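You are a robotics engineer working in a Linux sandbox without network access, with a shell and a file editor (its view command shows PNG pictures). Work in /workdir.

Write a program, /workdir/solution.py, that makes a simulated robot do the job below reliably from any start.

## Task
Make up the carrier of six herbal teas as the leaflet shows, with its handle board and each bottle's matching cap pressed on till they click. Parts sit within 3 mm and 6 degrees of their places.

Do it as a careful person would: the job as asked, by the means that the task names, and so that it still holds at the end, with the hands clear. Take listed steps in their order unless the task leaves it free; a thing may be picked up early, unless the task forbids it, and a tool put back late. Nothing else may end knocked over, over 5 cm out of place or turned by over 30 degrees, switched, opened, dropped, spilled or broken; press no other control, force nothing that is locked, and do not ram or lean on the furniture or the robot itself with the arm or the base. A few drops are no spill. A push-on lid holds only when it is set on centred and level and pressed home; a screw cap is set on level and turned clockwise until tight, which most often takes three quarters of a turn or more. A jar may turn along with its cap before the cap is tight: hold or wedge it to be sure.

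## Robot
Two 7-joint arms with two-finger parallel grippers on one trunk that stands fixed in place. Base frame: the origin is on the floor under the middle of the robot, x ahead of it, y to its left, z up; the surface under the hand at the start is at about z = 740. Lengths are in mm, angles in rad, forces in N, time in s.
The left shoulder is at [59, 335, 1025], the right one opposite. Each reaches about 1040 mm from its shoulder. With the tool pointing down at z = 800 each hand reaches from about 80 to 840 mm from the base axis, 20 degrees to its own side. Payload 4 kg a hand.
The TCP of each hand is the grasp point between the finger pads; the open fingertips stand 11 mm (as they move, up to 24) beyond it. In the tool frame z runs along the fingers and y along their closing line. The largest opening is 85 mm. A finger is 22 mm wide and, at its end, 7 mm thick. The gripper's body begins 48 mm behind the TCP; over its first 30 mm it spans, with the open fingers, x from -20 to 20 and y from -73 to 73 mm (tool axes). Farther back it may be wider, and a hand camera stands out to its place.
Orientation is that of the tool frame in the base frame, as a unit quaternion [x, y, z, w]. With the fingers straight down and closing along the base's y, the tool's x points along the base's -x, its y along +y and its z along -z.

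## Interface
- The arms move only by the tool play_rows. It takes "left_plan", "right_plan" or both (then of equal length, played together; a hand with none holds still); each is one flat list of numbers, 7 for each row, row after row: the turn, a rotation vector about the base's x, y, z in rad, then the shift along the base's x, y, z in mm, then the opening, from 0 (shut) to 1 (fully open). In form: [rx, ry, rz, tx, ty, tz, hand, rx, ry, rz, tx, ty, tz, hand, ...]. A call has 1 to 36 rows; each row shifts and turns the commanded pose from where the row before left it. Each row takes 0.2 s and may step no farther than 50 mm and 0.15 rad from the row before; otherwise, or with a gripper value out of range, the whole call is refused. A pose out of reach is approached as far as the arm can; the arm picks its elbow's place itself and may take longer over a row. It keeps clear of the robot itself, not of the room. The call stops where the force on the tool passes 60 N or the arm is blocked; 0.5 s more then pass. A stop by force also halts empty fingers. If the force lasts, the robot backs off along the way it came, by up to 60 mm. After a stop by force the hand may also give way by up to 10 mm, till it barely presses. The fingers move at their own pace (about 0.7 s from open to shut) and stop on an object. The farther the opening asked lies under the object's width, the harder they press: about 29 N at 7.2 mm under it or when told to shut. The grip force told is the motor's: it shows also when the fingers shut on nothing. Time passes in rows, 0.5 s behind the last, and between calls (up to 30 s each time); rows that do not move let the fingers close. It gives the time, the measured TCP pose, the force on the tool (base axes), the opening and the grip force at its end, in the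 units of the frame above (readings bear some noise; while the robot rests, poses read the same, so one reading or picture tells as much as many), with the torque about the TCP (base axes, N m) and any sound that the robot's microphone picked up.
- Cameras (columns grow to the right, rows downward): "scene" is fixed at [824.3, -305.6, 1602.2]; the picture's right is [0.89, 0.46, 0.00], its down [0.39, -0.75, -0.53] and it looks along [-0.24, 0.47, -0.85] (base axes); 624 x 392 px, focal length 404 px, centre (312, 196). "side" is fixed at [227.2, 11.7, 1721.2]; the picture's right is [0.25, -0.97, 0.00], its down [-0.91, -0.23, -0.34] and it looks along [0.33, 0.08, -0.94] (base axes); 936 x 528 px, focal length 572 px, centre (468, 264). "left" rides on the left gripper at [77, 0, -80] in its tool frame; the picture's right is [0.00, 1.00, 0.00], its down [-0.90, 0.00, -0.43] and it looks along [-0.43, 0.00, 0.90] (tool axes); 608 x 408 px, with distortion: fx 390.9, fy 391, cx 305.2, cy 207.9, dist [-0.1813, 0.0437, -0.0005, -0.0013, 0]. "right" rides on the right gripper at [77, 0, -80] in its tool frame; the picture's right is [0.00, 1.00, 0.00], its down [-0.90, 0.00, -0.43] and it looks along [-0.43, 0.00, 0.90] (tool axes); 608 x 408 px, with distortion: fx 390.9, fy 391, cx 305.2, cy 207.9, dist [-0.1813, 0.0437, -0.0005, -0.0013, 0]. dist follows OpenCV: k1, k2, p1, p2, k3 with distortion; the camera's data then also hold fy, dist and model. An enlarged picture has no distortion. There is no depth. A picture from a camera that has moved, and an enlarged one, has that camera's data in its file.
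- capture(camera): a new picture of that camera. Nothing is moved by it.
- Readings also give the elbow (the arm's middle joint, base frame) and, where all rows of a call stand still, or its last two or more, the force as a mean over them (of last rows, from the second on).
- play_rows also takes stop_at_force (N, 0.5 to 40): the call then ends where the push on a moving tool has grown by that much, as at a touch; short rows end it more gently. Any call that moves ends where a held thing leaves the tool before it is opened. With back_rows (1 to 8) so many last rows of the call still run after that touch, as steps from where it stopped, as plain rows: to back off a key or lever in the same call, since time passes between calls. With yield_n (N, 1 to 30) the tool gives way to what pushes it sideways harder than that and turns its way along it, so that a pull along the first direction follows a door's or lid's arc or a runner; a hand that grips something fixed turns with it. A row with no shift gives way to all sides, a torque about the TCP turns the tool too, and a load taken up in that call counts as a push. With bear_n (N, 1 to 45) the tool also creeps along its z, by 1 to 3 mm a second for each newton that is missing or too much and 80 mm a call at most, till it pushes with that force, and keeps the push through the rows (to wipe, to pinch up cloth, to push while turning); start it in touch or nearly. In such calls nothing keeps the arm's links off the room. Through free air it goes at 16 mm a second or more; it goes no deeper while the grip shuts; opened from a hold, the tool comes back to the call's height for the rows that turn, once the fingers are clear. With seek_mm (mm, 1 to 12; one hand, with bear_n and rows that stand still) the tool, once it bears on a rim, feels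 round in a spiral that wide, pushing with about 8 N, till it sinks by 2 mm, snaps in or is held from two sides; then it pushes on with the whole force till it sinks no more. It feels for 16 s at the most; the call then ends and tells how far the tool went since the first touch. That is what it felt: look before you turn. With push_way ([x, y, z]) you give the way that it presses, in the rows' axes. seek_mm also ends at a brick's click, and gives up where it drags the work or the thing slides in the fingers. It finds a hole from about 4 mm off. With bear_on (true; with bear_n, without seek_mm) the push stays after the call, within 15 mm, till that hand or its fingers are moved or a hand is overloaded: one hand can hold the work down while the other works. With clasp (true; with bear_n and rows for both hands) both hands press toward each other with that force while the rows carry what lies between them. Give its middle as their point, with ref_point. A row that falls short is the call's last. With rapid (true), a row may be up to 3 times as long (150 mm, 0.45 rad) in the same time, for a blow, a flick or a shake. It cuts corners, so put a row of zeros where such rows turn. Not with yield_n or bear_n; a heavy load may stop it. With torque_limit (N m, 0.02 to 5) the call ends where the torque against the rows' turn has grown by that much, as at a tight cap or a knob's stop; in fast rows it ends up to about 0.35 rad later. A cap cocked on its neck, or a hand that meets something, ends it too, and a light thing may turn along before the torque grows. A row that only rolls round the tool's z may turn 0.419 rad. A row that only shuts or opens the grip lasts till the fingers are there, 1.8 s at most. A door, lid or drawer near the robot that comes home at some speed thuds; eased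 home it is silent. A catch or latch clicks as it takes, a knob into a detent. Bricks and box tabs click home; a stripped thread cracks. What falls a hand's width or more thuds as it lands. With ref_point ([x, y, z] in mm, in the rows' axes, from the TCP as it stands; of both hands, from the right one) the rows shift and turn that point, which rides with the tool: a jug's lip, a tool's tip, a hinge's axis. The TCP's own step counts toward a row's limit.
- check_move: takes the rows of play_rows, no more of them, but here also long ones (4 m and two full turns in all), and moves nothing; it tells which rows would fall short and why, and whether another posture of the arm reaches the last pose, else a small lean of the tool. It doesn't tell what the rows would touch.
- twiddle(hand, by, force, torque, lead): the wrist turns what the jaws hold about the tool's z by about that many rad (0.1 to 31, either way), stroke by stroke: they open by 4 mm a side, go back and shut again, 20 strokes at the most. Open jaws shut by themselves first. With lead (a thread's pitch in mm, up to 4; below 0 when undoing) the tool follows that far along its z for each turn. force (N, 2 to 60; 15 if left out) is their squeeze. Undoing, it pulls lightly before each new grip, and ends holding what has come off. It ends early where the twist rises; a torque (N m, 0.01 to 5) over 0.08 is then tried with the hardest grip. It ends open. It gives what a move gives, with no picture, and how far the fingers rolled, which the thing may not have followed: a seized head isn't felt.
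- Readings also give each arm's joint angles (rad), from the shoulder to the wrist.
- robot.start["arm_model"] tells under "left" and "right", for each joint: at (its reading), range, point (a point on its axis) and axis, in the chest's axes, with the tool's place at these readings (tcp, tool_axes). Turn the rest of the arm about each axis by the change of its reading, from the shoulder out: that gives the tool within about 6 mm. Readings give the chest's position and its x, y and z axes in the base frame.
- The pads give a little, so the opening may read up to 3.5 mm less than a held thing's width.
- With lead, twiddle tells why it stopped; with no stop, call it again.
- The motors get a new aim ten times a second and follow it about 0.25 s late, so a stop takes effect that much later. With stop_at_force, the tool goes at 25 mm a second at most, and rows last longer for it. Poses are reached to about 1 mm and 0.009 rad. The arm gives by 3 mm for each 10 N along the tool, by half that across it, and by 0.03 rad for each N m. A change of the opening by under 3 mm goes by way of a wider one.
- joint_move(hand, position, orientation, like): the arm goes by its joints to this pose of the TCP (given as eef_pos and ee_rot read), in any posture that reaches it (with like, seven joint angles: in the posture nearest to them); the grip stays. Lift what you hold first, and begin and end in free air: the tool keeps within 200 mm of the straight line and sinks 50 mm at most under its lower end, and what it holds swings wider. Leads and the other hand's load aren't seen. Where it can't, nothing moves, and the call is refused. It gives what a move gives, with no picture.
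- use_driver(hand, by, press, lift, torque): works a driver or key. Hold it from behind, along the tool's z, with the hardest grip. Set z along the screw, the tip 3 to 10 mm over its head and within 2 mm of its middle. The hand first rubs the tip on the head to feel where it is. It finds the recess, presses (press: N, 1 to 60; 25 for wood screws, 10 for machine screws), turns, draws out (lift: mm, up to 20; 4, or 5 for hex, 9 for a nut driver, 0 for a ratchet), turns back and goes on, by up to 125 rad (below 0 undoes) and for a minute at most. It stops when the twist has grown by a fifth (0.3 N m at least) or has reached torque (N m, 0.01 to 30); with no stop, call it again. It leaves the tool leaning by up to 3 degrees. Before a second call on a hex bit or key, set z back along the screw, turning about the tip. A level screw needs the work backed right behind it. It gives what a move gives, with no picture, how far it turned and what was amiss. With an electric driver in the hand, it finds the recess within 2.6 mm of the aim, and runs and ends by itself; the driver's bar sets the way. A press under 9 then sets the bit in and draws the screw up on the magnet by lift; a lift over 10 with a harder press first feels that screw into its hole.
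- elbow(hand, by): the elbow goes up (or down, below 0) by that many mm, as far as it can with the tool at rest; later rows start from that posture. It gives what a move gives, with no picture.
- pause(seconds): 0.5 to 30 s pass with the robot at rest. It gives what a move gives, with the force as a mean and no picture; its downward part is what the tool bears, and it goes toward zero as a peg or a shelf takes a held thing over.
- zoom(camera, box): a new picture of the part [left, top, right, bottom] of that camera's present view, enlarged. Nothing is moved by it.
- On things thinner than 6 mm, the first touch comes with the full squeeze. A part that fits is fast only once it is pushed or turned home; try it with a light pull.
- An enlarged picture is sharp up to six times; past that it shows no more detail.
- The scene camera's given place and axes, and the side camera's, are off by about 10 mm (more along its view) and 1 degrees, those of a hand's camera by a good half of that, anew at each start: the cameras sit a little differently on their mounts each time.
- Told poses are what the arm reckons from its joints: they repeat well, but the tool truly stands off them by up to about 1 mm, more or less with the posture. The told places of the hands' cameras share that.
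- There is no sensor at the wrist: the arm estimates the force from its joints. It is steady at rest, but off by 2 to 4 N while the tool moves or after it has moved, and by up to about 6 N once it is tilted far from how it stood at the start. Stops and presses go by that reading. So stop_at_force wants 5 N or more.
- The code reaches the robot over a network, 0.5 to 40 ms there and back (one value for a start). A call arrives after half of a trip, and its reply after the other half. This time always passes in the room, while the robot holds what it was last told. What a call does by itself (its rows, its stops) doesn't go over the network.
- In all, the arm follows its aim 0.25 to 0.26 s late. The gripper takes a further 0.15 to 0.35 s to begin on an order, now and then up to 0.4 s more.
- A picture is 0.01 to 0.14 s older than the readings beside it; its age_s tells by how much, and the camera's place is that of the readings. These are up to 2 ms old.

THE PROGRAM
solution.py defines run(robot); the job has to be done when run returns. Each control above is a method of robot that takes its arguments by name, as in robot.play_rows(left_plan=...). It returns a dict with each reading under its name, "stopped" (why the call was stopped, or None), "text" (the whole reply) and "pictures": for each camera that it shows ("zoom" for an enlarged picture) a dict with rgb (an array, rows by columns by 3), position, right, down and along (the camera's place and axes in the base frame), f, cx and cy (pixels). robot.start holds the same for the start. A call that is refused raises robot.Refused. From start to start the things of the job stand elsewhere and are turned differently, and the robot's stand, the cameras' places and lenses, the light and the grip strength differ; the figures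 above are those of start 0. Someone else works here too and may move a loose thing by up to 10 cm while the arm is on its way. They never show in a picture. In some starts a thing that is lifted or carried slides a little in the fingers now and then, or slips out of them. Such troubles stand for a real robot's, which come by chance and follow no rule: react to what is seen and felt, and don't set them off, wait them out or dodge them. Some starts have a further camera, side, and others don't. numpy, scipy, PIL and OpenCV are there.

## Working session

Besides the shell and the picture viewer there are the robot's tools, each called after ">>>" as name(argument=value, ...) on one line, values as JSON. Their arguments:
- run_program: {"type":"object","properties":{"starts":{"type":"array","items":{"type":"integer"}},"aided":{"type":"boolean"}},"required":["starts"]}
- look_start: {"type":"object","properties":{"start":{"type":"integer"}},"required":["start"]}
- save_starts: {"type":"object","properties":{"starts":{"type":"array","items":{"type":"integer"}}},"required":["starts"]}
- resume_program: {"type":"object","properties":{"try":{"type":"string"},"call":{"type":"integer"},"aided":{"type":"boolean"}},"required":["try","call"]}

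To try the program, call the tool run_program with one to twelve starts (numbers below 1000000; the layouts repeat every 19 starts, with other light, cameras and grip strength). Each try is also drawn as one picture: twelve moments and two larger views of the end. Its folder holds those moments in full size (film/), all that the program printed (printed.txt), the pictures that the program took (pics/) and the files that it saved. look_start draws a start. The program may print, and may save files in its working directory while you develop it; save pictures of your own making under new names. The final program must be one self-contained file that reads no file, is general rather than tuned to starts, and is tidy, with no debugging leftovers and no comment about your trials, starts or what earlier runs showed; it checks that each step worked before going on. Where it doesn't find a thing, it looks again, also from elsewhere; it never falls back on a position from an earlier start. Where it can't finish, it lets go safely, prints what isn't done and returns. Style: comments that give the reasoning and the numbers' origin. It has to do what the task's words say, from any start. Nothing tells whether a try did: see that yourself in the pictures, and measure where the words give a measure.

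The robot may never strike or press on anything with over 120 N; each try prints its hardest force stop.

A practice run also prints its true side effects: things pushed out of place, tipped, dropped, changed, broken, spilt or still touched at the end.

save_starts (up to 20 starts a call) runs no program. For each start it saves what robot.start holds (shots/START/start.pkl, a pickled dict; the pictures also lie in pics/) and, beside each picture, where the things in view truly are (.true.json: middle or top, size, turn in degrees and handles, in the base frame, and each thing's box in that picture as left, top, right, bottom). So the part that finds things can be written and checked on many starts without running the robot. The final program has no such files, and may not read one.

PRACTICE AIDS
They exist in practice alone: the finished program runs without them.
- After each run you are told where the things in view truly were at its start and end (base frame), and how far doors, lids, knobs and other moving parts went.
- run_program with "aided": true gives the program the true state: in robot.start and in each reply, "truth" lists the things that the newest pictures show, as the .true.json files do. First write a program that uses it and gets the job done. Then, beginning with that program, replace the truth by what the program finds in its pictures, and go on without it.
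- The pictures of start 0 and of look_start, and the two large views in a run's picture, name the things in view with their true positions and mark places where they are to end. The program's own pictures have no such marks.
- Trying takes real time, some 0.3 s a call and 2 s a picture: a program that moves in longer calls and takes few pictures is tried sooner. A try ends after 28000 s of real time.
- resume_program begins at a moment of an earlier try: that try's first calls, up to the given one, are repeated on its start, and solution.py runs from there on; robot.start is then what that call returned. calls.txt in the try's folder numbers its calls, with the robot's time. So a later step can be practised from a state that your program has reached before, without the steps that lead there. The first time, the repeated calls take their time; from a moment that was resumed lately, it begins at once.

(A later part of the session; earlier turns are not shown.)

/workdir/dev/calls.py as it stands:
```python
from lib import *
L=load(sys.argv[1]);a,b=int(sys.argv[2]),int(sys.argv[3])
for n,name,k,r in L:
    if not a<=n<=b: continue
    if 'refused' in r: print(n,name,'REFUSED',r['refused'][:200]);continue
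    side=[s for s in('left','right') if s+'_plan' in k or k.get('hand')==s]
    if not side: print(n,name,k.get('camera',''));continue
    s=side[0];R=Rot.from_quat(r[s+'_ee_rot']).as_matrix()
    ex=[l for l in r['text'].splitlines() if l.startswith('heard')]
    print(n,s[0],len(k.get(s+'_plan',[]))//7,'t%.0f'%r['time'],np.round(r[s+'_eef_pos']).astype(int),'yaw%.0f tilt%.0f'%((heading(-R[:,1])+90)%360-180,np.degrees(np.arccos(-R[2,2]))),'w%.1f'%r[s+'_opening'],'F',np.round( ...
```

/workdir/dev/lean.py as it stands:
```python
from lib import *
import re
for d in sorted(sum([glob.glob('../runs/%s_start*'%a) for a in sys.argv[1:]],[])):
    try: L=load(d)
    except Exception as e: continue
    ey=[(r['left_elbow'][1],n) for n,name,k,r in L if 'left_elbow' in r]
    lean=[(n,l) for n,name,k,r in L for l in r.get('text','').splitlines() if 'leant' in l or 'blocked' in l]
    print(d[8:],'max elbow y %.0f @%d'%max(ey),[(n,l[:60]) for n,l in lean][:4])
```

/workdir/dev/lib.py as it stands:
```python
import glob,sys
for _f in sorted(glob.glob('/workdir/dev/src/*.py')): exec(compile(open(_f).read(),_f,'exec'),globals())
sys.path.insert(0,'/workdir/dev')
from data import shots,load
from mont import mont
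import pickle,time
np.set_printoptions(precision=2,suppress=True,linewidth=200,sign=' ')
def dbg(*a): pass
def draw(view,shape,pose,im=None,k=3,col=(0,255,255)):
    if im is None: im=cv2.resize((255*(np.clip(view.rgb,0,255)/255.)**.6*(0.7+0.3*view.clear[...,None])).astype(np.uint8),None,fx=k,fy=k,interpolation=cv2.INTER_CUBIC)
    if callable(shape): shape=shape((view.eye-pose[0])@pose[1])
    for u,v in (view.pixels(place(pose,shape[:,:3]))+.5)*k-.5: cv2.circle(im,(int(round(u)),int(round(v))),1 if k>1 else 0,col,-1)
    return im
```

>>> run_program(starts=[108,109,110,121,118,119,120,122,123,124,125,126], aided=true)

```text
start 108: the program ran to its end; ended at 544 s after 351 calls; force stops 0; side effects: none; picture: runs/032_start108/film.png
truly, at the start (base frame, mm): wooden bottle carrier middle [681.0, 136.0, 771.0], turned -97.0 degrees; short divider middle [749.0, -35.0, 777.0], turned 0.0 degrees; short divider middle [749.0, -75.0, 777.0], turned 0.0 degrees; yellow tea bottle middle [458.0, 267.0, 802.0], turned -19.0 degrees; yellow tea bottle middle [712.0, 389.0, 802.0], turned 50.0 degrees; red tea bottle middle [716.0, 293.0, 802.0], turned 40.0 degrees; red tea bottle middle [607.0, 401.0, 802.0], turned -1.0 degrees; green tea bottle middle [545.0, 180.0, 802.0], turned -28.0 degrees; green tea bottle middle [538.0, 293.0, 802.0], turned -7.0 degrees; handle board middle [749.0, -115.0, 829.0], turned 0.0 degrees; yellow bottle cap middle [544.0, 84.0, 747.0], turned 98.0 degrees; yellow bottle cap middle [406.0, -144.0, 747.0], turned 78.0 degrees; red bottle cap middle [426.0, -28.0, 747.0], turned 112.0 degrees; red bottle cap middle [523.0, -58.0, 747.0], turned 57.0 degrees; green bottle cap middle [509.0, -121.0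, 747.0], turned 85.0 degrees; green bottle cap middle [637.0, -35.0, 747.0], turned 102.0 degrees
truly, at the end (base frame, mm): wooden bottle carrier middle [681.0, 135.0, 771.0], turned -97.0 degrees; short divider middle [685.0, 166.0, 781.0], turned -7.0 degrees; short divider middle [677.0, 106.0, 781.0], turned -7.0 degrees; yellow tea bottle middle [717.0, 192.0, 810.0], turned -18.0 degrees; yellow tea bottle middle [658.0, 200.0, 810.0], turned 44.0 degrees; red tea bottle middle [711.0, 133.0, 810.0], turned 33.0 degrees; red tea bottle middle [652.0, 139.0, 810.0], turned -30.0 degrees; green tea bottle middle [644.0, 79.0, 810.0], turned -27.0 degrees; green tea bottle middle [704.0, 73.0, 810.0], turned -14.0 degrees; handle board middle [681.0, 135.0, 833.0], turned 83.0 degrees; yellow bottle cap middle [658.0, 200.0, 868.0], turned 69.0 degrees; yellow bottle cap middle [717.0, 192.0, 868.0], turned 78.0 degrees; red bottle cap middle [711.0, 133.0, 868.0], turned 105.0 degrees; red bottle cap middle [652.0, 139.0, 868.0], turned 14.0 degrees; green bottle cap middle [704.0, 73.0, 868.0], turned 63.0 degrees; green bottle cap middle [644.0, 79.0, 868.0], turned 88.0 degrees
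Done

start 109: the program ran to its end; ended at 592 s after 392 calls; force stops 0; side effects: none; picture: runs/032_start109/film.png
truly, at the start (base frame, mm): wooden bottle carrier middle [685.0, 113.0, 771.0], turned -87.0 degrees; short divider middle [749.0, -35.0, 777.0], turned 0.0 degrees; short divider middle [749.0, -75.0, 777.0], turned 0.0 degrees; yellow tea bottle middle [412.0, 182.0, 802.0], turned -24.0 degrees; yellow tea bottle middle [718.0, 412.0, 802.0], turned 33.0 degrees; red tea bottle middle [710.0, 326.0, 802.0], turned 34.0 degrees; red tea bottle middle [618.0, 388.0, 802.0], turned 6.0 degrees; green tea bottle middle [543.0, 168.0, 802.0], turned 34.0 degrees; green tea bottle middle [517.0, 298.0, 802.0], turned -6.0 degrees; handle board middle [749.0, -115.0, 829.0], turned 0.0 degrees; yellow bottle cap middle [571.0, 76.0, 747.0], turned 57.0 degrees; yellow bottle cap middle [416.0, -120.0, 747.0], turned 63.0 degrees; red bottle cap middle [414.0, -39.0, 747.0], turned 68.0 degrees; red bottle cap middle [501.0, -80.0, 747.0], turned 65.0 degrees; green bottle cap middle [637.0, -187.0, 747.0], turned 108.0 degrees; green bottle cap middle [636.0, -68.0, 747.0], turned 70.0 degrees
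truly, at the end (base frame, mm): wooden bottle carrier middle [685.0, 113.0, 771.0], turned -87.0 degrees; short divider middle [683.0, 143.0, 781.0], turned 3.0 degrees; short divider middle [687.0, 83.0, 781.0], turned 3.0 degrees; yellow tea bottle middle [712.0, 174.0, 810.0], turned -13.0 degrees; yellow tea bottle middle [651.0, 171.0, 810.0], turned -8.0 degrees; red tea bottle middle [656.0, 112.0, 810.0], turned 37.0 degrees; red tea bottle middle [716.0, 114.0, 810.0], turned 9.0 degrees; green tea bottle middle [659.0, 52.0, 810.0], turned 38.0 degrees; green tea bottle middle [719.0, 55.0, 810.0], turned -10.0 degrees; handle board middle [685.0, 113.0, 833.0], turned 93.0 degrees; yellow bottle cap middle [651.0, 171.0, 868.0], turned 60.0 degrees; yellow bottle cap middle [712.0, 174.0, 868.0], turned 67.0 degrees; red bottle cap middle [716.0, 114.0, 868.0], turned 83.0 degrees; red bottle cap middle [656.0, 112.0, 868.0], turned -6.0 degrees; green bottle cap middle [659.0, 52.0, 868.0], turned 135.0 degrees; green bottle cap middle [719.0, 55.0, 868.0], turned 43.0 degrees
Done

start 110: the program ran to its end; ended at 961 s after 570 calls; force stops 0; side effects: none; picture: runs/032_start110/film.png
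truly, at the start (base frame, mm): wooden bottle carrier middle [673.0, 135.0, 771.0], turned -95.0 degrees; short divider middle [749.0, -35.0, 777.0], turned 0.0 degrees; short divider middle [749.0, -75.0, 777.0], turned 0.0 degrees; yellow tea bottle middle [540.0, 230.0, 802.0], turned -65.0 degrees; yellow tea bottle middle [759.0, 389.0, 802.0], turned 42.0 degrees; red tea bottle middle [726.0, 303.0, 802.0], turned 6.0 degrees; red tea bottle middle [628.0, 373.0, 802.0], turned 21.0 degrees; green tea bottle middle [649.0, 280.0, 802.0], turned 8.0 degrees; green tea bottle middle [486.0, 387.0, 802.0], turned -5.0 degrees; handle board middle [749.0, -115.0, 829.0], turned 0.0 degrees; yellow bottle cap middle [540.0, 35.0, 747.0], turned 86.0 degrees; yellow bottle cap middle [439.0, -125.0, 747.0], turned 102.0 degrees; red bottle cap middle [402.0, 3.0, 747.0], turned 65.0 degrees; red bottle cap middle [557.0, -30.0, 747.0], turned 107.0 degrees; green bottle cap middle [527.0, -158.0, 747.0], turned 81.0 degrees; green bottle cap middle [592.0, -106.0, 747.0], turned 83.0 degrees
truly, at the end (base frame, mm): wooden bottle carrier middle [674.0, 134.0, 771.0], turned -96.0 degrees; short divider middle [677.0, 164.0, 781.0], turned -6.0 degrees; short divider middle [671.0, 105.0, 781.0], turned -6.0 degrees; yellow tea bottle middle [650.0, 197.0, 810.0], turned 100.0 degrees; yellow tea bottle middle [709.0, 191.0, 810.0], turned 44.0 degrees; red tea bottle middle [644.0, 138.0, 810.0], turned 1.0 degrees; red tea bottle middle [704.0, 130.0, 810.0], turned 15.0 degrees; green tea bottle middle [638.0, 78.0, 810.0], turned 2.0 degrees; green tea bottle middle [698.0, 72.0, 810.0], turned -12.0 degrees; handle board middle [674.0, 134.0, 833.0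], turned 84.0 degrees; yellow bottle cap middle [650.0, 197.0, 868.0], turned 119.0 degrees; yellow bottle cap middle [709.0, 191.0, 868.0], turned 105.0 degrees; red bottle cap middle [644.0, 138.0, 868.0], turned 67.0 degrees; red bottle cap middle [704.0, 130.0, 868.0], turned 101.0 degrees; green bottle cap middle [698.0, 72.0, 868.0], turned 73.0 degrees; green bottle cap middle [638.0, 78.0, 868.0], turned 85.0 degrees
Done

start 121: the program ran to its end; ended at 634 s after 411 calls; force stops 0; side effects: none; picture: runs/032_start121/film.png
truly, at the start (base frame, mm): wooden bottle carrier middle [697.0, 129.0, 771.0], turned -83.0 degrees; short divider middle [749.0, -35.0, 777.0], turned 0.0 degrees; short divider middle [749.0, -75.0, 777.0], turned 0.0 degrees; yellow tea bottle middle [437.0, 212.0, 802.0], turned -59.0 degrees; yellow tea bottle middle [736.0, 391.0, 802.0], turned 37.0 degrees; red tea bottle middle [715.0, 305.0, 802.0], turned 41.0 degrees; red tea bottle middle [628.0, 425.0, 802.0], turned 4.0 degrees; green tea bottle middle [571.0, 285.0, 802.0], turned 15.0 degrees; green tea bottle middle [450.0, 358.0, 802.0], turned 11.0 degrees; handle board middle [749.0, -115.0, 829.0], turned 0.0 degrees; yellow bottle cap middle [495.0, 55.0, 747.0], turned 127.0 degrees; yellow bottle cap middle [480.0, -158.0, 747.0], turned 103.0 degrees; red bottle cap middle [407.0, -6.0, 747.0], turned 113.0 degrees; red bottle cap middle [501.0, -42.0, 747.0], turned 78.0 degrees; green bottle cap middle [591.0, -202.0, 747.0], turned 128.0 degrees; green bottle cap middle [591.0, -96.0, 747.0], turned 55.0 degrees
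truly, at the end (base frame, mm): wooden bottle carrier middle [697.0, 129.0, 771.0], turned -83.0 degrees; short divider middle [693.0, 160.0, 781.0], turned 7.0 degrees; short divider middle [701.0, 100.0, 781.0], turned 7.0 degrees; yellow tea bottle middle [720.0, 192.0, 810.0], turned -44.0 degrees; yellow tea bottle middle [661.0, 185.0, 810.0], turned 42.0 degrees; red tea bottle middle [728.0, 133.0, 810.0], turned 44.0 degrees; red tea bottle middle [668.0, 125.0, 810.0], turned -26.0 degrees; green tea bottle middle [674.0, 66.0, 810.0], turned 22.0 degrees; green tea bottle middle [734.0, 73.0, 810.0], turned 10.0 degrees; handle board middle [697.0, 129.0, 833.0], turned -83.0 degrees; yellow bottle cap middle [661.0, 185.0, 868.0], turned 127.0 degrees; yellow bottle cap middle [720.0, 192.0, 868.0], turned 111.0 degrees; red bottle cap middle [728.0, 133.0, 868.0], turned 112.0 degrees; red bottle cap middle [668.0, 125.0, 868.0], turned 92.0 degrees; green bottle cap middle [674.0, 66.0, 868.0], turned 143.0 degrees; green bottle cap middle [734.0, 73.0, 868.0], turned 61.0 degrees
Done

start 118: the program ran to its end; ended at 505 s after 327 calls; force stops 0; side effects: none; picture: runs/032_start118/film.png
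truly, at the start (base frame, mm): wooden bottle carrier middle [631.0, 123.0, 771.0], turned -82.0 degrees; short divider middle [749.0, -35.0, 777.0], turned 0.0 degrees; short divider middle [749.0, -75.0, 777.0], turned 0.0 degrees; yellow tea bottle middle [470.0, 278.0, 802.0], turned -62.0 degrees; yellow tea bottle middle [727.0, 390.0, 802.0], turned 59.0 degrees; red tea bottle middle [703.0, 290.0, 802.0], turned 46.0 degrees; red tea bottle middle [642.0, 429.0, 802.0], turned 17.0 degrees; green tea bottle middle [571.0, 303.0, 802.0], turned 1.0 degrees; green tea bottle middle [450.0, 366.0, 802.0], turned -38.0 degrees; handle board middle [753.0, -115.0, 829.0], turned 0.0 degrees; yellow bottle cap middle [476.0, 48.0, 747.0], turned 77.0 degrees; yellow bottle cap middle [457.0, -190.0, 747.0], turned 105.0 degrees; red bottle cap middle [505.0, -89.0, 747.0], turned 97.0 degrees; red bottle cap middle [574.0, -27.0, 747.0], turned 73.0 degrees; green bottle cap middle [598.0, -167.0, 747.0], turned 81.0 degrees; green bottle cap middle [624.0, -105.0, 747.0], turned 79.0 degrees
truly, at the end (base frame, mm): wooden bottle carrier middle [631.0, 123.0, 771.0], turned -82.0 degrees; short divider middle [627.0, 153.0, 781.0], turned 8.0 degrees; short divider middle [635.0, 94.0, 781.0], turned 8.0 degrees; yellow tea bottle middle [593.0, 177.0, 810.0], turned -54.0 degrees; yellow tea bottle middle [653.0, 186.0, 810.0], turned 75.0 degrees; red tea bottle middle [661.0, 127.0, 810.0], turned 54.0 degrees; red tea bottle middle [600.0, 119.0, 810.0], turned -12.0 degrees; green tea bottle middle [612.0, 61.0, 810.0], turned 9.0 degrees; green tea bottle middle [671.0, 68.0, 810.0], turned -30.0 degrees; handle board middle [631.0, 123.0, 833.0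], turned 98.0 degrees; yellow bottle cap middle [653.0, 186.0, 868.0], turned 85.0 degrees; yellow bottle cap middle [593.0, 177.0, 868.0], turned 105.0 degrees; red bottle cap middle [661.0, 127.0, 868.0], turned 105.0 degrees; red bottle cap middle [600.0, 119.0, 868.0], turned 61.0 degrees; green bottle cap middle [612.0, 61.0, 868.0], turned 91.0 degrees; green bottle cap middle [671.0, 68.0, 868.0], turned 56.0 degrees
Done

start 119: the program ran to its end; ended at 527 s after 352 calls; force stops 0; side effects: none; picture: runs/032_start119/film.png
truly, at the start (base frame, mm): wooden bottle carrier middle [609.0, 115.0, 771.0], turned -101.0 degrees; short divider middle [749.0, -35.0, 777.0], turned 0.0 degrees; short divider middle [749.0, -75.0, 777.0], turned 0.0 degrees; yellow tea bottle middle [432.0, 223.0, 802.0], turned -28.0 degrees; yellow tea bottle middle [793.0, 385.0, 802.0], turned 47.0 degrees; red tea bottle middle [743.0, 226.0, 802.0], turned 40.0 degrees; red tea bottle middle [636.0, 423.0, 802.0], turned 20.0 degrees; green tea bottle middle [611.0, 275.0, 802.0], turned -21.0 degrees; green tea bottle middle [500.0, 324.0, 802.0], turned -30.0 degrees; handle board middle [749.0, -115.0, 829.0], turned 0.0 degrees; yellow bottle cap middle [483.0, 61.0, 747.0], turned 99.0 degrees; yellow bottle cap middle [449.0, -103.0, 747.0], turned 62.0 degrees; red bottle cap middle [599.0, -43.0, 747.0], turned 103.0 degrees; red bottle cap middle [448.0, -14.0, 747.0], turned 101.0 degrees; green bottle cap middle [515.0, -44.0, 747.0], turned 106.0 degrees; green bottle cap middle [608.0, -136.0, 747.0], turned 119.0 degrees
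truly, at the end (base frame, mm): wooden bottle carrier middle [609.0, 115.0, 771.0], turned -101.0 degrees; short divider middle [615.0, 144.0, 781.0], turned -11.0 degrees; short divider middle [604.0, 85.0, 781.0], turned -11.0 degrees; yellow tea bottle middle [650.0, 168.0, 810.0], turned -30.0 degrees; yellow tea bottle middle [591.0, 179.0, 810.0], turned 37.0 degrees; red tea bottle middle [640.0, 108.0, 810.0], turned 30.0 degrees; red tea bottle middle [580.0, 119.0, 810.0], turned -28.0 degrees; green tea bottle middle [568.0, 60.0, 810.0], turned -24.0 degrees; green tea bottle middle [628.0, 50.0, 810.0], turned -40.0 degrees; handle board middle [609.0, 115.0, 833.0], turned 79.0 degrees; yellow bottle cap middle [591.0, 179.0, 868.0], turned 86.0 degrees; yellow bottle cap middle [650.0, 168.0, 868.0], turned 60.0 degrees; red bottle cap middle [580.0, 119.0, 868.0], turned 55.0 degrees; red bottle cap middle [640.0, 108.0, 868.0], turned 91.0 degrees; green bottle cap middle [568.0, 60.0, 868.0], turned 103.0 degrees; green bottle cap middle [628.0, 50.0, 868.0], turned 108.0 degrees
Done

start 120: the program ran to its end; ended at 587 s after 388 calls; force stops 0; side effects: none; picture: runs/032_start120/film.png
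truly, at the start (base frame, mm): wooden bottle carrier middle [685.0, 117.0, 771.0], turned -98.0 degrees; short divider middle [749.0, -35.0, 777.0], turned 0.0 degrees; short divider middle [749.0, -75.0, 777.0], turned 0.0 degrees; yellow tea bottle middle [452.0, 230.0, 802.0], turned -73.0 degrees; yellow tea bottle middle [725.0, 406.0, 802.0], turned 51.0 degrees; red tea bottle middle [723.0, 289.0, 802.0], turned 39.0 degrees; red tea bottle middle [629.0, 420.0, 802.0], turned 48.0 degrees; green tea bottle middle [549.0, 247.0, 802.0], turned -16.0 degrees; green tea bottle middle [470.0, 361.0, 802.0], turned -40.0 degrees; handle board middle [749.0, -115.0, 829.0], turned 0.0 degrees; yellow bottle cap middle [647.0, -39.0, 747.0], turned 97.0 degrees; yellow bottle cap middle [420.0, -42.0, 747.0], turned 111.0 degrees; red bottle cap middle [517.0, -115.0, 747.0], turned 74.0 degrees; red bottle cap middle [547.0, 25.0, 747.0], turned 89.0 degrees; green bottle cap middle [688.0, -196.0, 747.0], turned 95.0 degrees; green bottle cap middle [613.0, -144.0, 747.0], turned 126.0 degrees
truly, at the end (base frame, mm): wooden bottle carrier middle [685.0, 117.0, 771.0], turned -98.0 degrees; short divider middle [690.0, 147.0, 781.0], turned -8.0 degrees; short divider middle [681.0, 87.0, 781.0], turned -8.0 degrees; yellow tea bottle middle [723.0, 171.0, 810.0], turned -73.0 degrees; yellow tea bottle middle [664.0, 180.0, 810.0], turned -2.0 degrees; red tea bottle middle [715.0, 112.0, 810.0], turned 31.0 degrees; red tea bottle middle [655.0, 121.0, 810.0], turned 3.0 degrees; green tea bottle middle [647.0, 62.0, 810.0], turned -11.0 degrees; green tea bottle middle [706.0, 51.0, 810.0], turned -44.0 degrees; handle board middle [685.0, 117.0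, 833.0], turned 82.0 degrees; yellow bottle cap middle [664.0, 180.0, 868.0], turned 67.0 degrees; yellow bottle cap middle [723.0, 171.0, 868.0], turned 110.0 degrees; red bottle cap middle [715.0, 112.0, 868.0], turned 66.0 degrees; red bottle cap middle [655.0, 121.0, 868.0], turned 87.0 degrees; green bottle cap middle [647.0, 62.0, 868.0], turned 109.0 degrees; green bottle cap middle [706.0, 51.0, 868.0], turned 136.0 degrees
Done

start 122: the program ran to its end; ended at 1078 s after 642 calls; force stops 0; side effects: none; picture: runs/032_start122/film.png
truly, at the start (base frame, mm): wooden bottle carrier middle [619.0, 126.0, 771.0], turned -93.0 degrees; short divider middle [749.0, -35.0, 777.0], turned 0.0 degrees; short divider middle [749.0, -75.0, 777.0], turned 0.0 degrees; yellow tea bottle middle [486.0, 240.0, 802.0], turned -45.0 degrees; yellow tea bottle middle [746.0, 407.0, 802.0], turned 48.0 degrees; red tea bottle middle [765.0, 174.0, 802.0], turned 44.0 degrees; red tea bottle middle [639.0, 400.0, 802.0], turned 30.0 degrees; green tea bottle middle [709.0, 297.0, 802.0], turned 23.0 degrees; green tea bottle middle [516.0, 334.0, 802.0], turned -7.0 degrees; handle board middle [749.0, -115.0, 829.0], turned 0.0 degrees; yellow bottle cap middle [650.0, -70.0, 747.0], turned 122.0 degrees; yellow bottle cap middle [426.0, -73.0, 747.0], turned 52.0 degrees; red bottle cap middle [426.0, 20.0, 747.0], turned 57.0 degrees; red bottle cap middle [439.0, 86.0, 747.0], turned 91.0 degrees; green bottle cap middle [517.0, -197.0, 747.0], turned 74.0 degrees; green bottle cap middle [493.0, -56.0, 747.0], turned 108.0 degrees
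truly, at the end (base frame, mm): wooden bottle carrier middle [619.0, 126.0, 771.0], turned -93.0 degrees; short divider middle [621.0, 155.0, 781.0], turned -3.0 degrees; short divider middle [618.0, 96.0, 781.0], turned -3.0 degrees; yellow tea bottle middle [652.0, 182.0, 810.0], turned -39.0 degrees; yellow tea bottle middle [592.0, 186.0, 810.0], turned 3.0 degrees; red tea bottle middle [649.0, 124.0, 810.0], turned 42.0 degrees; red tea bottle middle [589.0, 127.0, 810.0], turned -39.0 degrees; green tea bottle middle [645.0, 66.0, 810.0], turned 21.0 degrees; green tea bottle middle [587.0, 68.0, 810.0], turned -10.0 degrees; handle board middle [619.0, 126.0, 833.0], turned 87.0 degrees; yellow bottle cap middle [652.0, 182.0, 868.0], turned 74.0 degrees; yellow bottle cap middle [592.0, 186.0, 868.0], turned 153.0 degrees; red bottle cap middle [649.0, 124.0, 868.0], turned -78.0 degrees; red bottle cap middle [589.0, 127.0, 868.0], turned 100.0 degrees; green bottle cap middle [645.0, 66.0, 868.0], turned 73.0 degrees; green bottle cap middle [587.0, 68.0, 868.0], turned 108.0 degrees
Done

start 123: the program ran to its end; ended at 499 s after 327 calls; force stops 0; side effects: none; picture: runs/032_start123/film.png
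truly, at the start (base frame, mm): wooden bottle carrier middle [654.0, 121.0, 771.0], turned -102.0 degrees; short divider middle [749.0, -35.0, 777.0], turned 0.0 degrees; short divider middle [749.0, -75.0, 777.0], turned 0.0 degrees; yellow tea bottle middle [534.0, 288.0, 802.0], turned -62.0 degrees; yellow tea bottle middle [725.0, 415.0, 802.0], turned 64.0 degrees; red tea bottle middle [713.0, 333.0, 802.0], turned 13.0 degrees; red tea bottle middle [623.0, 366.0, 802.0], turned 32.0 degrees; green tea bottle middle [615.0, 283.0, 802.0], turned 0.0 degrees; green tea bottle middle [448.0, 353.0, 802.0], turned 1.0 degrees; handle board middle [749.0, -115.0, 829.0], turned 0.0 degrees; yellow bottle cap middle [631.0, -39.0, 747.0], turned 66.0 degrees; yellow bottle cap middle [435.0, -177.0, 747.0], turned 74.0 degrees; red bottle cap middle [439.0, -27.0, 747.0], turned 103.0 degrees; red bottle cap middle [531.0, -22.0, 747.0], turned 94.0 degrees; green bottle cap middle [522.0, -164.0, 747.0], turned 76.0 degrees; green bottle cap middle [614.0, -123.0, 747.0], turned 75.0 degrees
truly, at the end (base frame, mm): wooden bottle carrier middle [654.0, 121.0, 771.0], turned -102.0 degrees; short divider middle [660.0, 151.0, 781.0], turned -12.0 degrees; short divider middle [647.0, 92.0, 781.0], turned -12.0 degrees; yellow tea bottle middle [697.0, 173.0, 810.0], turned -67.0 degrees; yellow tea bottle middle [638.0, 187.0, 810.0], turned 5.0 degrees; red tea bottle middle [684.0, 115.0, 810.0], turned 1.0 degrees; red tea bottle middle [625.0, 128.0, 810.0], turned 20.0 degrees; green tea bottle middle [612.0, 69.0, 810.0], turned -5.0 degrees; green tea bottle middle [671.0, 57.0, 810.0], turned -11.0 degrees; handle board middle [654.0, 121.0, 833.0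], turned 78.0 degrees; yellow bottle cap middle [638.0, 187.0, 868.0], turned 136.0 degrees; yellow bottle cap middle [697.0, 173.0, 868.0], turned 70.0 degrees; red bottle cap middle [625.0, 128.0, 868.0], turned 99.0 degrees; red bottle cap middle [684.0, 115.0, 868.0], turned 82.0 degrees; green bottle cap middle [612.0, 69.0, 868.0], turned 71.0 degrees; green bottle cap middle [671.0, 57.0, 868.0], turned 63.0 degrees
Done

start 124: the program ran to its end; ended at 535 s after 351 calls; force stops 0; side effects: none; picture: runs/032_start124/film.png
truly, at the start (base frame, mm): wooden bottle carrier middle [698.0, 109.0, 771.0], turned -88.0 degrees; short divider middle [749.0, -35.0, 777.0], turned 0.0 degrees; short divider middle [749.0, -75.0, 777.0], turned 0.0 degrees; yellow tea bottle middle [452.0, 231.0, 802.0], turned -30.0 degrees; yellow tea bottle middle [741.0, 386.0, 802.0], turned 40.0 degrees; red tea bottle middle [738.0, 276.0, 802.0], turned 49.0 degrees; red tea bottle middle [615.0, 367.0, 802.0], turned 21.0 degrees; green tea bottle middle [539.0, 195.0, 802.0], turned 22.0 degrees; green tea bottle middle [439.0, 334.0, 802.0], turned -19.0 degrees; handle board middle [749.0, -115.0, 829.0], turned 0.0 degrees; yellow bottle cap middle [597.0, -40.0, 747.0], turned 100.0 degrees; yellow bottle cap middle [524.0, -155.0, 747.0], turned 88.0 degrees; red bottle cap middle [593.0, 19.0, 747.0], turned 94.0 degrees; red bottle cap middle [514.0, 32.0, 747.0], turned 67.0 degrees; green bottle cap middle [695.0, -166.0, 747.0], turned 125.0 degrees; green bottle cap middle [526.0, -42.0, 747.0], turned 77.0 degrees
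truly, at the end (base frame, mm): wooden bottle carrier middle [698.0, 109.0, 771.0], turned -88.0 degrees; short divider middle [697.0, 139.0, 781.0], turned 2.0 degrees; short divider middle [698.0, 79.0, 781.0], turned 2.0 degrees; yellow tea bottle middle [726.0, 169.0, 810.0], turned -20.0 degrees; yellow tea bottle middle [667.0, 168.0, 810.0], turned 42.0 degrees; red tea bottle middle [668.0, 108.0, 810.0], turned 51.0 degrees; red tea bottle middle [729.0, 109.0, 810.0], turned 23.0 degrees; green tea bottle middle [729.0, 50.0, 810.0], turned 15.0 degrees; green tea bottle middle [669.0, 49.0, 810.0], turned -18.0 degrees; handle board middle [698.0, 109.0, 833.0], turned 92.0 degrees; yellow bottle cap middle [667.0, 168.0, 868.0], turned 147.0 degrees; yellow bottle cap middle [726.0, 169.0, 868.0], turned 89.0 degrees; red bottle cap middle [668.0, 108.0, 868.0], turned 118.0 degrees; red bottle cap middle [729.0, 109.0, 868.0], turned 99.0 degrees; green bottle cap middle [669.0, 49.0, 868.0], turned -150.0 degrees; green bottle cap middle [729.0, 50.0, 868.0], turned 78.0 degrees
Done

start 125: the program ran to its end; ended at 491 s after 327 calls; force stops 0; side effects: none; picture: runs/032_start125/film.png
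truly, at the start (base frame, mm): wooden bottle carrier middle [678.0, 111.0, 771.0], turned -84.0 degrees; short divider middle [749.0, -35.0, 777.0], turned 0.0 degrees; short divider middle [749.0, -75.0, 777.0], turned 0.0 degrees; yellow tea bottle middle [541.0, 242.0, 802.0], turned -69.0 degrees; yellow tea bottle middle [743.0, 407.0, 802.0], turned 51.0 degrees; red tea bottle middle [718.0, 306.0, 802.0], turned 47.0 degrees; red tea bottle middle [666.0, 383.0, 802.0], turned 0.0 degrees; green tea bottle middle [633.0, 282.0, 802.0], turned -3.0 degrees; green tea bottle middle [576.0, 372.0, 802.0], turned 5.0 degrees; handle board middle [749.0, -115.0, 829.0], turned 0.0 degrees; yellow bottle cap middle [608.0, -43.0, 747.0], turned 79.0 degrees; yellow bottle cap middle [431.0, -168.0, 747.0], turned 61.0 degrees; red bottle cap middle [454.0, 14.0, 747.0], turned 108.0 degrees; red bottle cap middle [422.0, 87.0, 747.0], turned 63.0 degrees; green bottle cap middle [660.0, -178.0, 747.0], turned 56.0 degrees; green bottle cap middle [480.0, -77.0, 747.0], turned 117.0 degrees
truly, at the end (base frame, mm): wooden bottle carrier middle [678.0, 111.0, 771.0], turned -84.0 degrees; short divider middle [675.0, 141.0, 781.0], turned 6.0 degrees; short divider middle [682.0, 81.0, 781.0], turned 6.0 degrees; yellow tea bottle middle [702.0, 174.0, 810.0], turned -55.0 degrees; yellow tea bottle middle [643.0, 167.0, 810.0], turned 12.0 degrees; red tea bottle middle [649.0, 108.0, 810.0], turned 53.0 degrees; red tea bottle middle [709.0, 114.0, 810.0], turned 6.0 degrees; green tea bottle middle [655.0, 50.0, 810.0], turned 4.0 degrees; green tea bottle middle [715.0, 55.0, 810.0], turned 4.0 degrees; handle board middle [678.0, 111.0, 833.0], turned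 96.0 degrees; yellow bottle cap middle [643.0, 167.0, 868.0], turned 46.0 degrees; yellow bottle cap middle [702.0, 174.0, 868.0], turned 67.0 degrees; red bottle cap middle [649.0, 108.0, 868.0], turned 121.0 degrees; red bottle cap middle [709.0, 114.0, 868.0], turned 69.0 degrees; green bottle cap middle [655.0, 50.0, 868.0], turned 70.0 degrees; green bottle cap middle [715.0, 55.0, 868.0], turned 123.0 degrees
Done

start 126: the program ran to its end; ended at 858 s after 519 calls; force stops 0; side effects: none; picture: runs/032_start126/film.png
truly, at the start (base frame, mm): wooden bottle carrier middle [617.0, 123.0, 771.0], turned -96.0 degrees; short divider middle [749.0, -35.0, 777.0], turned 0.0 degrees; short divider middle [749.0, -75.0, 777.0], turned 0.0 degrees; yellow tea bottle middle [437.0, 228.0, 802.0], turned -52.0 degrees; yellow tea bottle middle [723.0, 395.0, 802.0], turned 28.0 degrees; red tea bottle middle [744.0, 243.0, 802.0], turned 57.0 degrees; red tea bottle middle [622.0, 394.0, 802.0], turned 21.0 degrees; green tea bottle middle [659.0, 310.0, 802.0], turned 14.0 degrees; green tea bottle middle [499.0, 388.0, 802.0], turned -46.0 degrees; handle board middle [749.0, -115.0, 829.0], turned 0.0 degrees; yellow bottle cap middle [498.0, 66.0, 747.0], turned 107.0 degrees; yellow bottle cap middle [444.0, -63.0, 747.0], turned 86.0 degrees; red bottle cap middle [583.0, -35.0, 747.0], turned 56.0 degrees; red bottle cap middle [508.0, -77.0, 747.0], turned 105.0 degrees; green bottle cap middle [612.0, -215.0, 747.0], turned 73.0 degrees; green bottle cap middle [619.0, -135.0, 747.0], turned 75.0 degrees
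truly, at the end (base frame, mm): wooden bottle carrier middle [617.0, 123.0, 771.0], turned -96.0 degrees; short divider middle [621.0, 152.0, 781.0], turned -6.0 degrees; short divider middle [614.0, 93.0, 781.0], turned -6.0 degrees; yellow tea bottle middle [654.0, 178.0, 810.0], turned -50.0 degrees; yellow tea bottle middle [594.0, 186.0, 810.0], turned 26.0 degrees; red tea bottle middle [646.0, 119.0, 810.0], turned 50.0 degrees; red tea bottle middle [586.0, 126.0, 810.0], turned 15.0 degrees; green tea bottle middle [581.0, 67.0, 810.0], turned 7.0 degrees; green tea bottle middle [641.0, 59.0, 810.0], turned -52.0 degrees; handle board middle [617.0, 123.0, 833.0], turned 84.0 degrees; yellow bottle cap middle [594.0, 186.0, 868.0], turned 100.0 degrees; yellow bottle cap middle [654.0, 178.0, 868.0], turned 117.0 degrees; red bottle cap middle [586.0, 126.0, 868.0], turned 13.0 degrees; red bottle cap middle [646.0, 119.0, 868.0], turned 99.0 degrees; green bottle cap middle [581.0, 67.0, 868.0], turned 75.0 degrees; green bottle cap middle [641.0, 59.0, 868.0], turned 69.0 degrees
Done
```

```bash
cd /workdir; for d in runs/032_*; do echo == $d; grep -E "Setback|POSTURE|RESCUE|DRAW|set_down|stood|FOUND|Not conf" $d/log.txt | cut -c1-140 | head -30; done; cd dev && python lean.py 032 2>&1 | tail -14
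```

```text
== runs/032_start108
[288] PRINT Setback: the green cap has been moved
== runs/032_start109
[117] PRINT Setback: the yellow bottle has slipped out
[291] PRINT Setback: the red cap has slipped out
== runs/032_start110
[108] PRINT Setback: the yellow bottle has slipped out
[147] PRINT Setback: the yellow bottle has slipped out
[277] FOUND yellow bottle 0.64 [328.02  63.35 766.47] tilt 92
[277] RESCUE right [ 0.  0. 58.] 50.6 tilt 3 handover
[302] set_down yellow bottle [480. -20. 740.] -180.0
[307] stood 0.6
== runs/032_start118
== runs/032_start119
[230] PRINT Setback: the yellow cap has been moved
== runs/032_start120
[207] PRINT Setback: the green bottle has slipped out
[306] PRINT Setback: the red cap has been moved
== runs/032_start121
[75] stood 14.1
[78] stood 14.0
[81] stood 13.9
[84] stood 0.0
[149] PRINT Setback: the yellow bottle has slipped out
[191] FOUND yellow bottle 1.00 [660.49 185.89 810.83] tilt 0
== runs/032_start122
[96] PRINT Setback: the yellow bottle has slipped out
[184] PRINT Setback: the red bottle has slipped out
[236] FOUND red bottle 0.64 [556.94 423.35 766.03] tilt 91
[236] RESCUE left [ 0.  0. 58.] 50.6 tilt 27 handover
[260] set_down red bottle [ 465. -140.  740.] 150.0
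[264] stood 4.4
[354] FOUND red bottle 0.65 [ 443.11 -122.24  770.1 ] tilt 91
[354] RESCUE left [ 0.  0. 58.] 50.6 tilt 57 
[363] set_down red bottle [ 420. -200.  740.] 180.0
[369] stood 0.9
[474] PRINT Setback: the yellow cap has slipped out
[597] PRINT Setback: the green cap has slipped out
[599] PRINT Setback: the arm fell short
== runs/032_start123
== runs/032_start124
[227] PRINT Setback: the yellow cap has been moved
== runs/032_start125
== runs/032_start126
[59] PRINT Setback: the divider has slipped out
[62] set_down handle [ 555. -170.  740.] 75.0
[68] stood 3.2
[120] FOUND divider 0.85 [ 722.22 -166.09  746.43] tilt 93
[120] RESCUE right [-11.   0.  33.] 66 tilt 3 handover
[143] set_down divider [420.  25. 740.] -105.00000000000001
[147] stood -2.2
[351] PRINT Setback: the yellow cap has been moved
[378] PRINT Setback: the yellow cap has slipped out
[380] PRINT Setback: the arm fell short
032_start108 max elbow y 360 @114 []
032_start109 max elbow y 422 @5 []
032_start110 max elbow y 424 @5 []
032_start118 max elbow y 363 @3 []
032_start119 max elbow y 391 @3 []
032_start120 max elbow y 379 @0 []
032_start121 max elbow y 390 @100 []
032_start122 max elbow y 357 @355 []
032_start123 max elbow y 362 @152 []
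032_start124 max elbow y 368 @113 []
032_start125 max elbow y 380 @3 []
032_start126 max elbow y 395 @255 []
```

```bash
cd /workdir/dev && python calls.py ../runs/032_start122 594 603 q | cut -c1-260; python calls.py ../runs/032_start126 376 384 q| cut -c1-260; python calls.py ../runs/032_start122 258 270 | cut -c1-260; grep -nE "^\[(24[0-9]|25[0-9]|26[0-9])\]" ../runs/032_start122/log.txt | cut -c1-200; grep -E "seek|survey" ../runs/032_start110/log.txt | cut -c1-170 | tail -18;  grep -E "seek" ../runs/032_start122/log.txt | cut -c1-170 | tail -18
```

```text
594 l 6 t1012 [485 -58 770] yaw0 tilt24 w55.9 F [ 1  0  2] elb [  217    61  1307] q [ 1.1  0.8  0.2  1.7  0.4  0.4 -1.3] 
595 l 2 t1014 [485 -58 770] yaw0 tilt24 w36.7 F [ 1  0  2] elb [  217    61  1307] q [ 1.1  0.8  0.2  1.7  0.4  0.4 -1.3] 
596 capture left
597 l 15 t1016 [486 -58 920] yaw0 tilt24 w0.0 F [ 2  0  3] elb [  187   140  1378] q [ 1.   0.6  0.1  1.6  0.4  0.7 -1.1] stopped in row 9 (left hand): the held thing left the tool; the comman
598 l 2 t1017 [484 -57 916] yaw-0 tilt24 w14.8 F [ 0  0  1] elb [  187   139  1377] q [ 1.   0.6  0.1  1.6  0.4  0.7 -1.1] 
599 l 2 t1018 [472 -57 943] yaw-0 tilt24 w14.8 F [ 3  0  1] elb [  174   152  1389] q [ 1.   0.5  0.1  1.6  0.4  0.8 -1.1] 
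600 r 2 t1019 [ 361 -420 1091] yaw0 tilt0 w85.2 F [ 0  0  0] elb [  60 -336 1446] q [ 0.1 -0.   0.4  1.7  0.   1.4  0.3] 
601 r 2 t1020 [ 361 -420 1121] yaw0 tilt0 w85.2 F [-1  0  0] elb [  57 -336 1446] q [ 0.1 -0.   0.4  1.6  0.   1.5  0.3] 
602 l 12 t1023 [  339   350  1090] yaw-0 tilt0 w14.8 F [ 2  0  2] elb [   26   349  1444] q [ 0.4 -0.1  0.4  1.8  0.   1.4  0. ] 
603 r 2 t1024 [ 361 -420 1090] yaw0 tilt0 w85.2 F [ 0  1  2] elb [  61 -336 1446] q [ 0.1 -0.   0.4  1.7  0.   1.4  0.3] 
376 l 2 t644 [ 364 -101  768] yaw-0 tilt6 w38.0 F [-1  0  0] elb [  227    75  1315] q [ 1.   0.8  0.   1.6  0.1  0.7 -1.1] 
377 capture left
378 l 23 t647 [440 -15 960] yaw1 tilt6 w0.0 F [ 0  2  0] elb [  207   191  1394] q [ 0.8  0.5 -0.   1.5  0.1  1.1 -0.8] stopped in row 15 (left hand): the held thing left the tool; the comma heard: thud
379 l 2 t649 [438 -18 960] yaw0 tilt6 w14.8 F [-2  0  0] elb [  207   191  1394] q [ 0.8  0.5 -0.   1.5  0.1  1.1 -0.8] 
380 l 2 t650 [435 -18 990] yaw0 tilt6 w14.8 F [-1  0 -1] elb [  199   198  1400] q [ 0.8  0.5 -0.   1.4  0.1  1.2 -0.8] 
381 r 2 t651 [ 360 -419 1091] yaw-0 tilt0 w54.7 F [ 1 -2  1] elb [  61 -336 1446] q [ 0.  -0.   0.3  1.7  0.   1.4  0.3] 
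382 r 2 t652 [ 360 -419 1122] yaw-0 tilt0 w54.7 F [ 1  0  1] elb [  57 -336 1446] q [ 0.  -0.   0.3  1.6  0.   1.5  0.3] 
383 l 10 t655 [  341   350  1089] yaw-0 tilt0 w14.8 F [-2  0  1] elb [   30   343  1444] q [ 0.2 -0.1  0.3  1.8  0.   1.4  0.1] 
384 r 2 t656 [ 360 -419 1090] yaw-0 tilt0 w54.7 F [ 0  0  2] elb [  61 -336 1446] q [-0.  -0.   0.3  1.7  0.   1.4  0.3] 
258 l 2 t426 [459 -32 988] yaw90 tilt58 w65.3 F [ 2 -1 -1] elb [  280   283  1380] q  
259 l 11 t429 [  470    60  1047] yaw90 tilt57 w65.3 F [ 0  0  1] elb [  250   322  1400] q  
260 l 15 t432 [  340   350  1091] yaw0 tilt0 w65.3 F [ 2  0  1] elb [   30   334  1444] q  
261 r 18 t440 [ 466 -140 1079] yaw-30 tilt0 w30.4 F [ 1  3 -3] elb [ 178 -261 1423] q  
262 r 8 t442 [ 466 -141  939] yaw-30 tilt0 w30.4 F [-1  1 -1] elb [ 211 -236 1406] q  
263 r 3 t444 [ 465 -141  907] yaw-30 tilt0 w30.4 F [ 0  0 -1] elb [ 225 -229 1398] q  
264 r 23 t447 [ 466 -140  883] yaw-30 tilt0 w30.4 F [ 1 -1 -1] elb [ 236 -222 1391] q  stopped in row 17 (right hand): the force on the tool changed by as mu
265 r 1 t448 [ 466 -140  883] yaw-30 tilt0 w30.4 F [ 2 -1 -2] elb [ 236 -222 1391] q  
266 r 2 t449 [ 466 -140  883] yaw-30 tilt0 w33.7 F [ 1  0  0] elb [ 236 -222 1391] q  
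267 r 2 t451 [ 466 -140  884] yaw-30 tilt0 w51.7 F [ 1 -1  0] elb [ 236 -222 1391] q  
268 r 7 t452 [ 466 -140  935] yaw-30 tilt0 w51.7 F [ 0 -1  1] elb [ 213 -235 1405] q  
269 r 11 t455 [ 360 -420 1090] yaw0 tilt0 w51.7 F [ 0  1  1] elb [  61 -336 1446] q  
270 l 2 t457 [  341   350  1091] yaw0 tilt0 w80.4 F [ 1  0  1] elb [   31   335  1445] q  
88:[240] close_on red bottle [-0.94  0.88 -2.42] 0.55
89:[242] felt False -4.0
90:[250] review red bottle 0.72 [0. 0. 0.] [ 0.  0. -0.]
91:[252] close_on red bottle [-0.18 -1.06  1.22] 0.72
92:[254] felt False -0.3
93:[260] set_down red bottle [ 465. -140.  740.] 150.0
94:[264] stood 4.4
[22] survey [673.18 133.23 739.64] -5.464837617659664 [('green bottle', [486.0, 386.0, 739.0]), ('yellow bottle', [540.0, 229.0, 740.0]), ('red bottle', [629.0, 372.0, 74
[126] survey [674.17 132.97 740.41] -5.855520657857244 [('yellow bottle', [760.0, 388.0, 739.0]), ('red bottle', [629.0, 372.0, 740.0]), ('green bottle', [487.0, 386.0, 7
[138] survey [674.18 132.83 740.27] -5.896060420231635 [('yellow bottle', [760.0, 387.0, 741.0]), ('red bottle', [629.0, 372.0, 740.0]), ('green bottle', [487.0, 386.0, 7
[165] survey [674.1  133.06 740.34] -5.8765402064754735 [('yellow bottle', [760.0, 388.0, 739.0]), ('green bottle', [487.0, 386.0, 741.0]), ('red bottle', [629.0, 372.0, 
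[177] survey [674.1  133.03 740.25] -5.882176563692042 [('green bottle', [487.0, 386.0, 741.0]), ('yellow bottle', [760.0, 387.0, 740.0]), ('red bottle', [727.0, 302.0, 7
[188] seek bottle [757.72 386.89] 0.00 
[199] seek bottle [730 -70] 0.00 
[210] seek bottle [650 120] 0.00 
[221] seek bottle [560 -90] 0.00 
[233] seek bottle [ 680 -240] 0.00 
[244] seek bottle [690 310] 0.00 
[255] seek bottle [500 280] 0.00 
[266] seek bottle [470  60] 0.63 [327.7   63.5  766.15]
[330] survey [674.16 133.07 739.66] -5.8878240420747145 [('yellow bottle', [760.0, 388.0, 738.0]), ('red bottle', [629.0, 372.0, 740.0]), ('red bottle', [727.0, 302.0, 73
[225] seek bottle [637.13 397.2 ] 0.62 [557.24 423.23 767.12]
[310] seek bottle [637.13 397.2 ] 0.00 
[321] seek bottle [730 -70] 0.00 
[332] seek bottle [650 120] 0.00 
[343] seek bottle [560 -90] 0.67 [ 442.87 -122.43  769.46]
```

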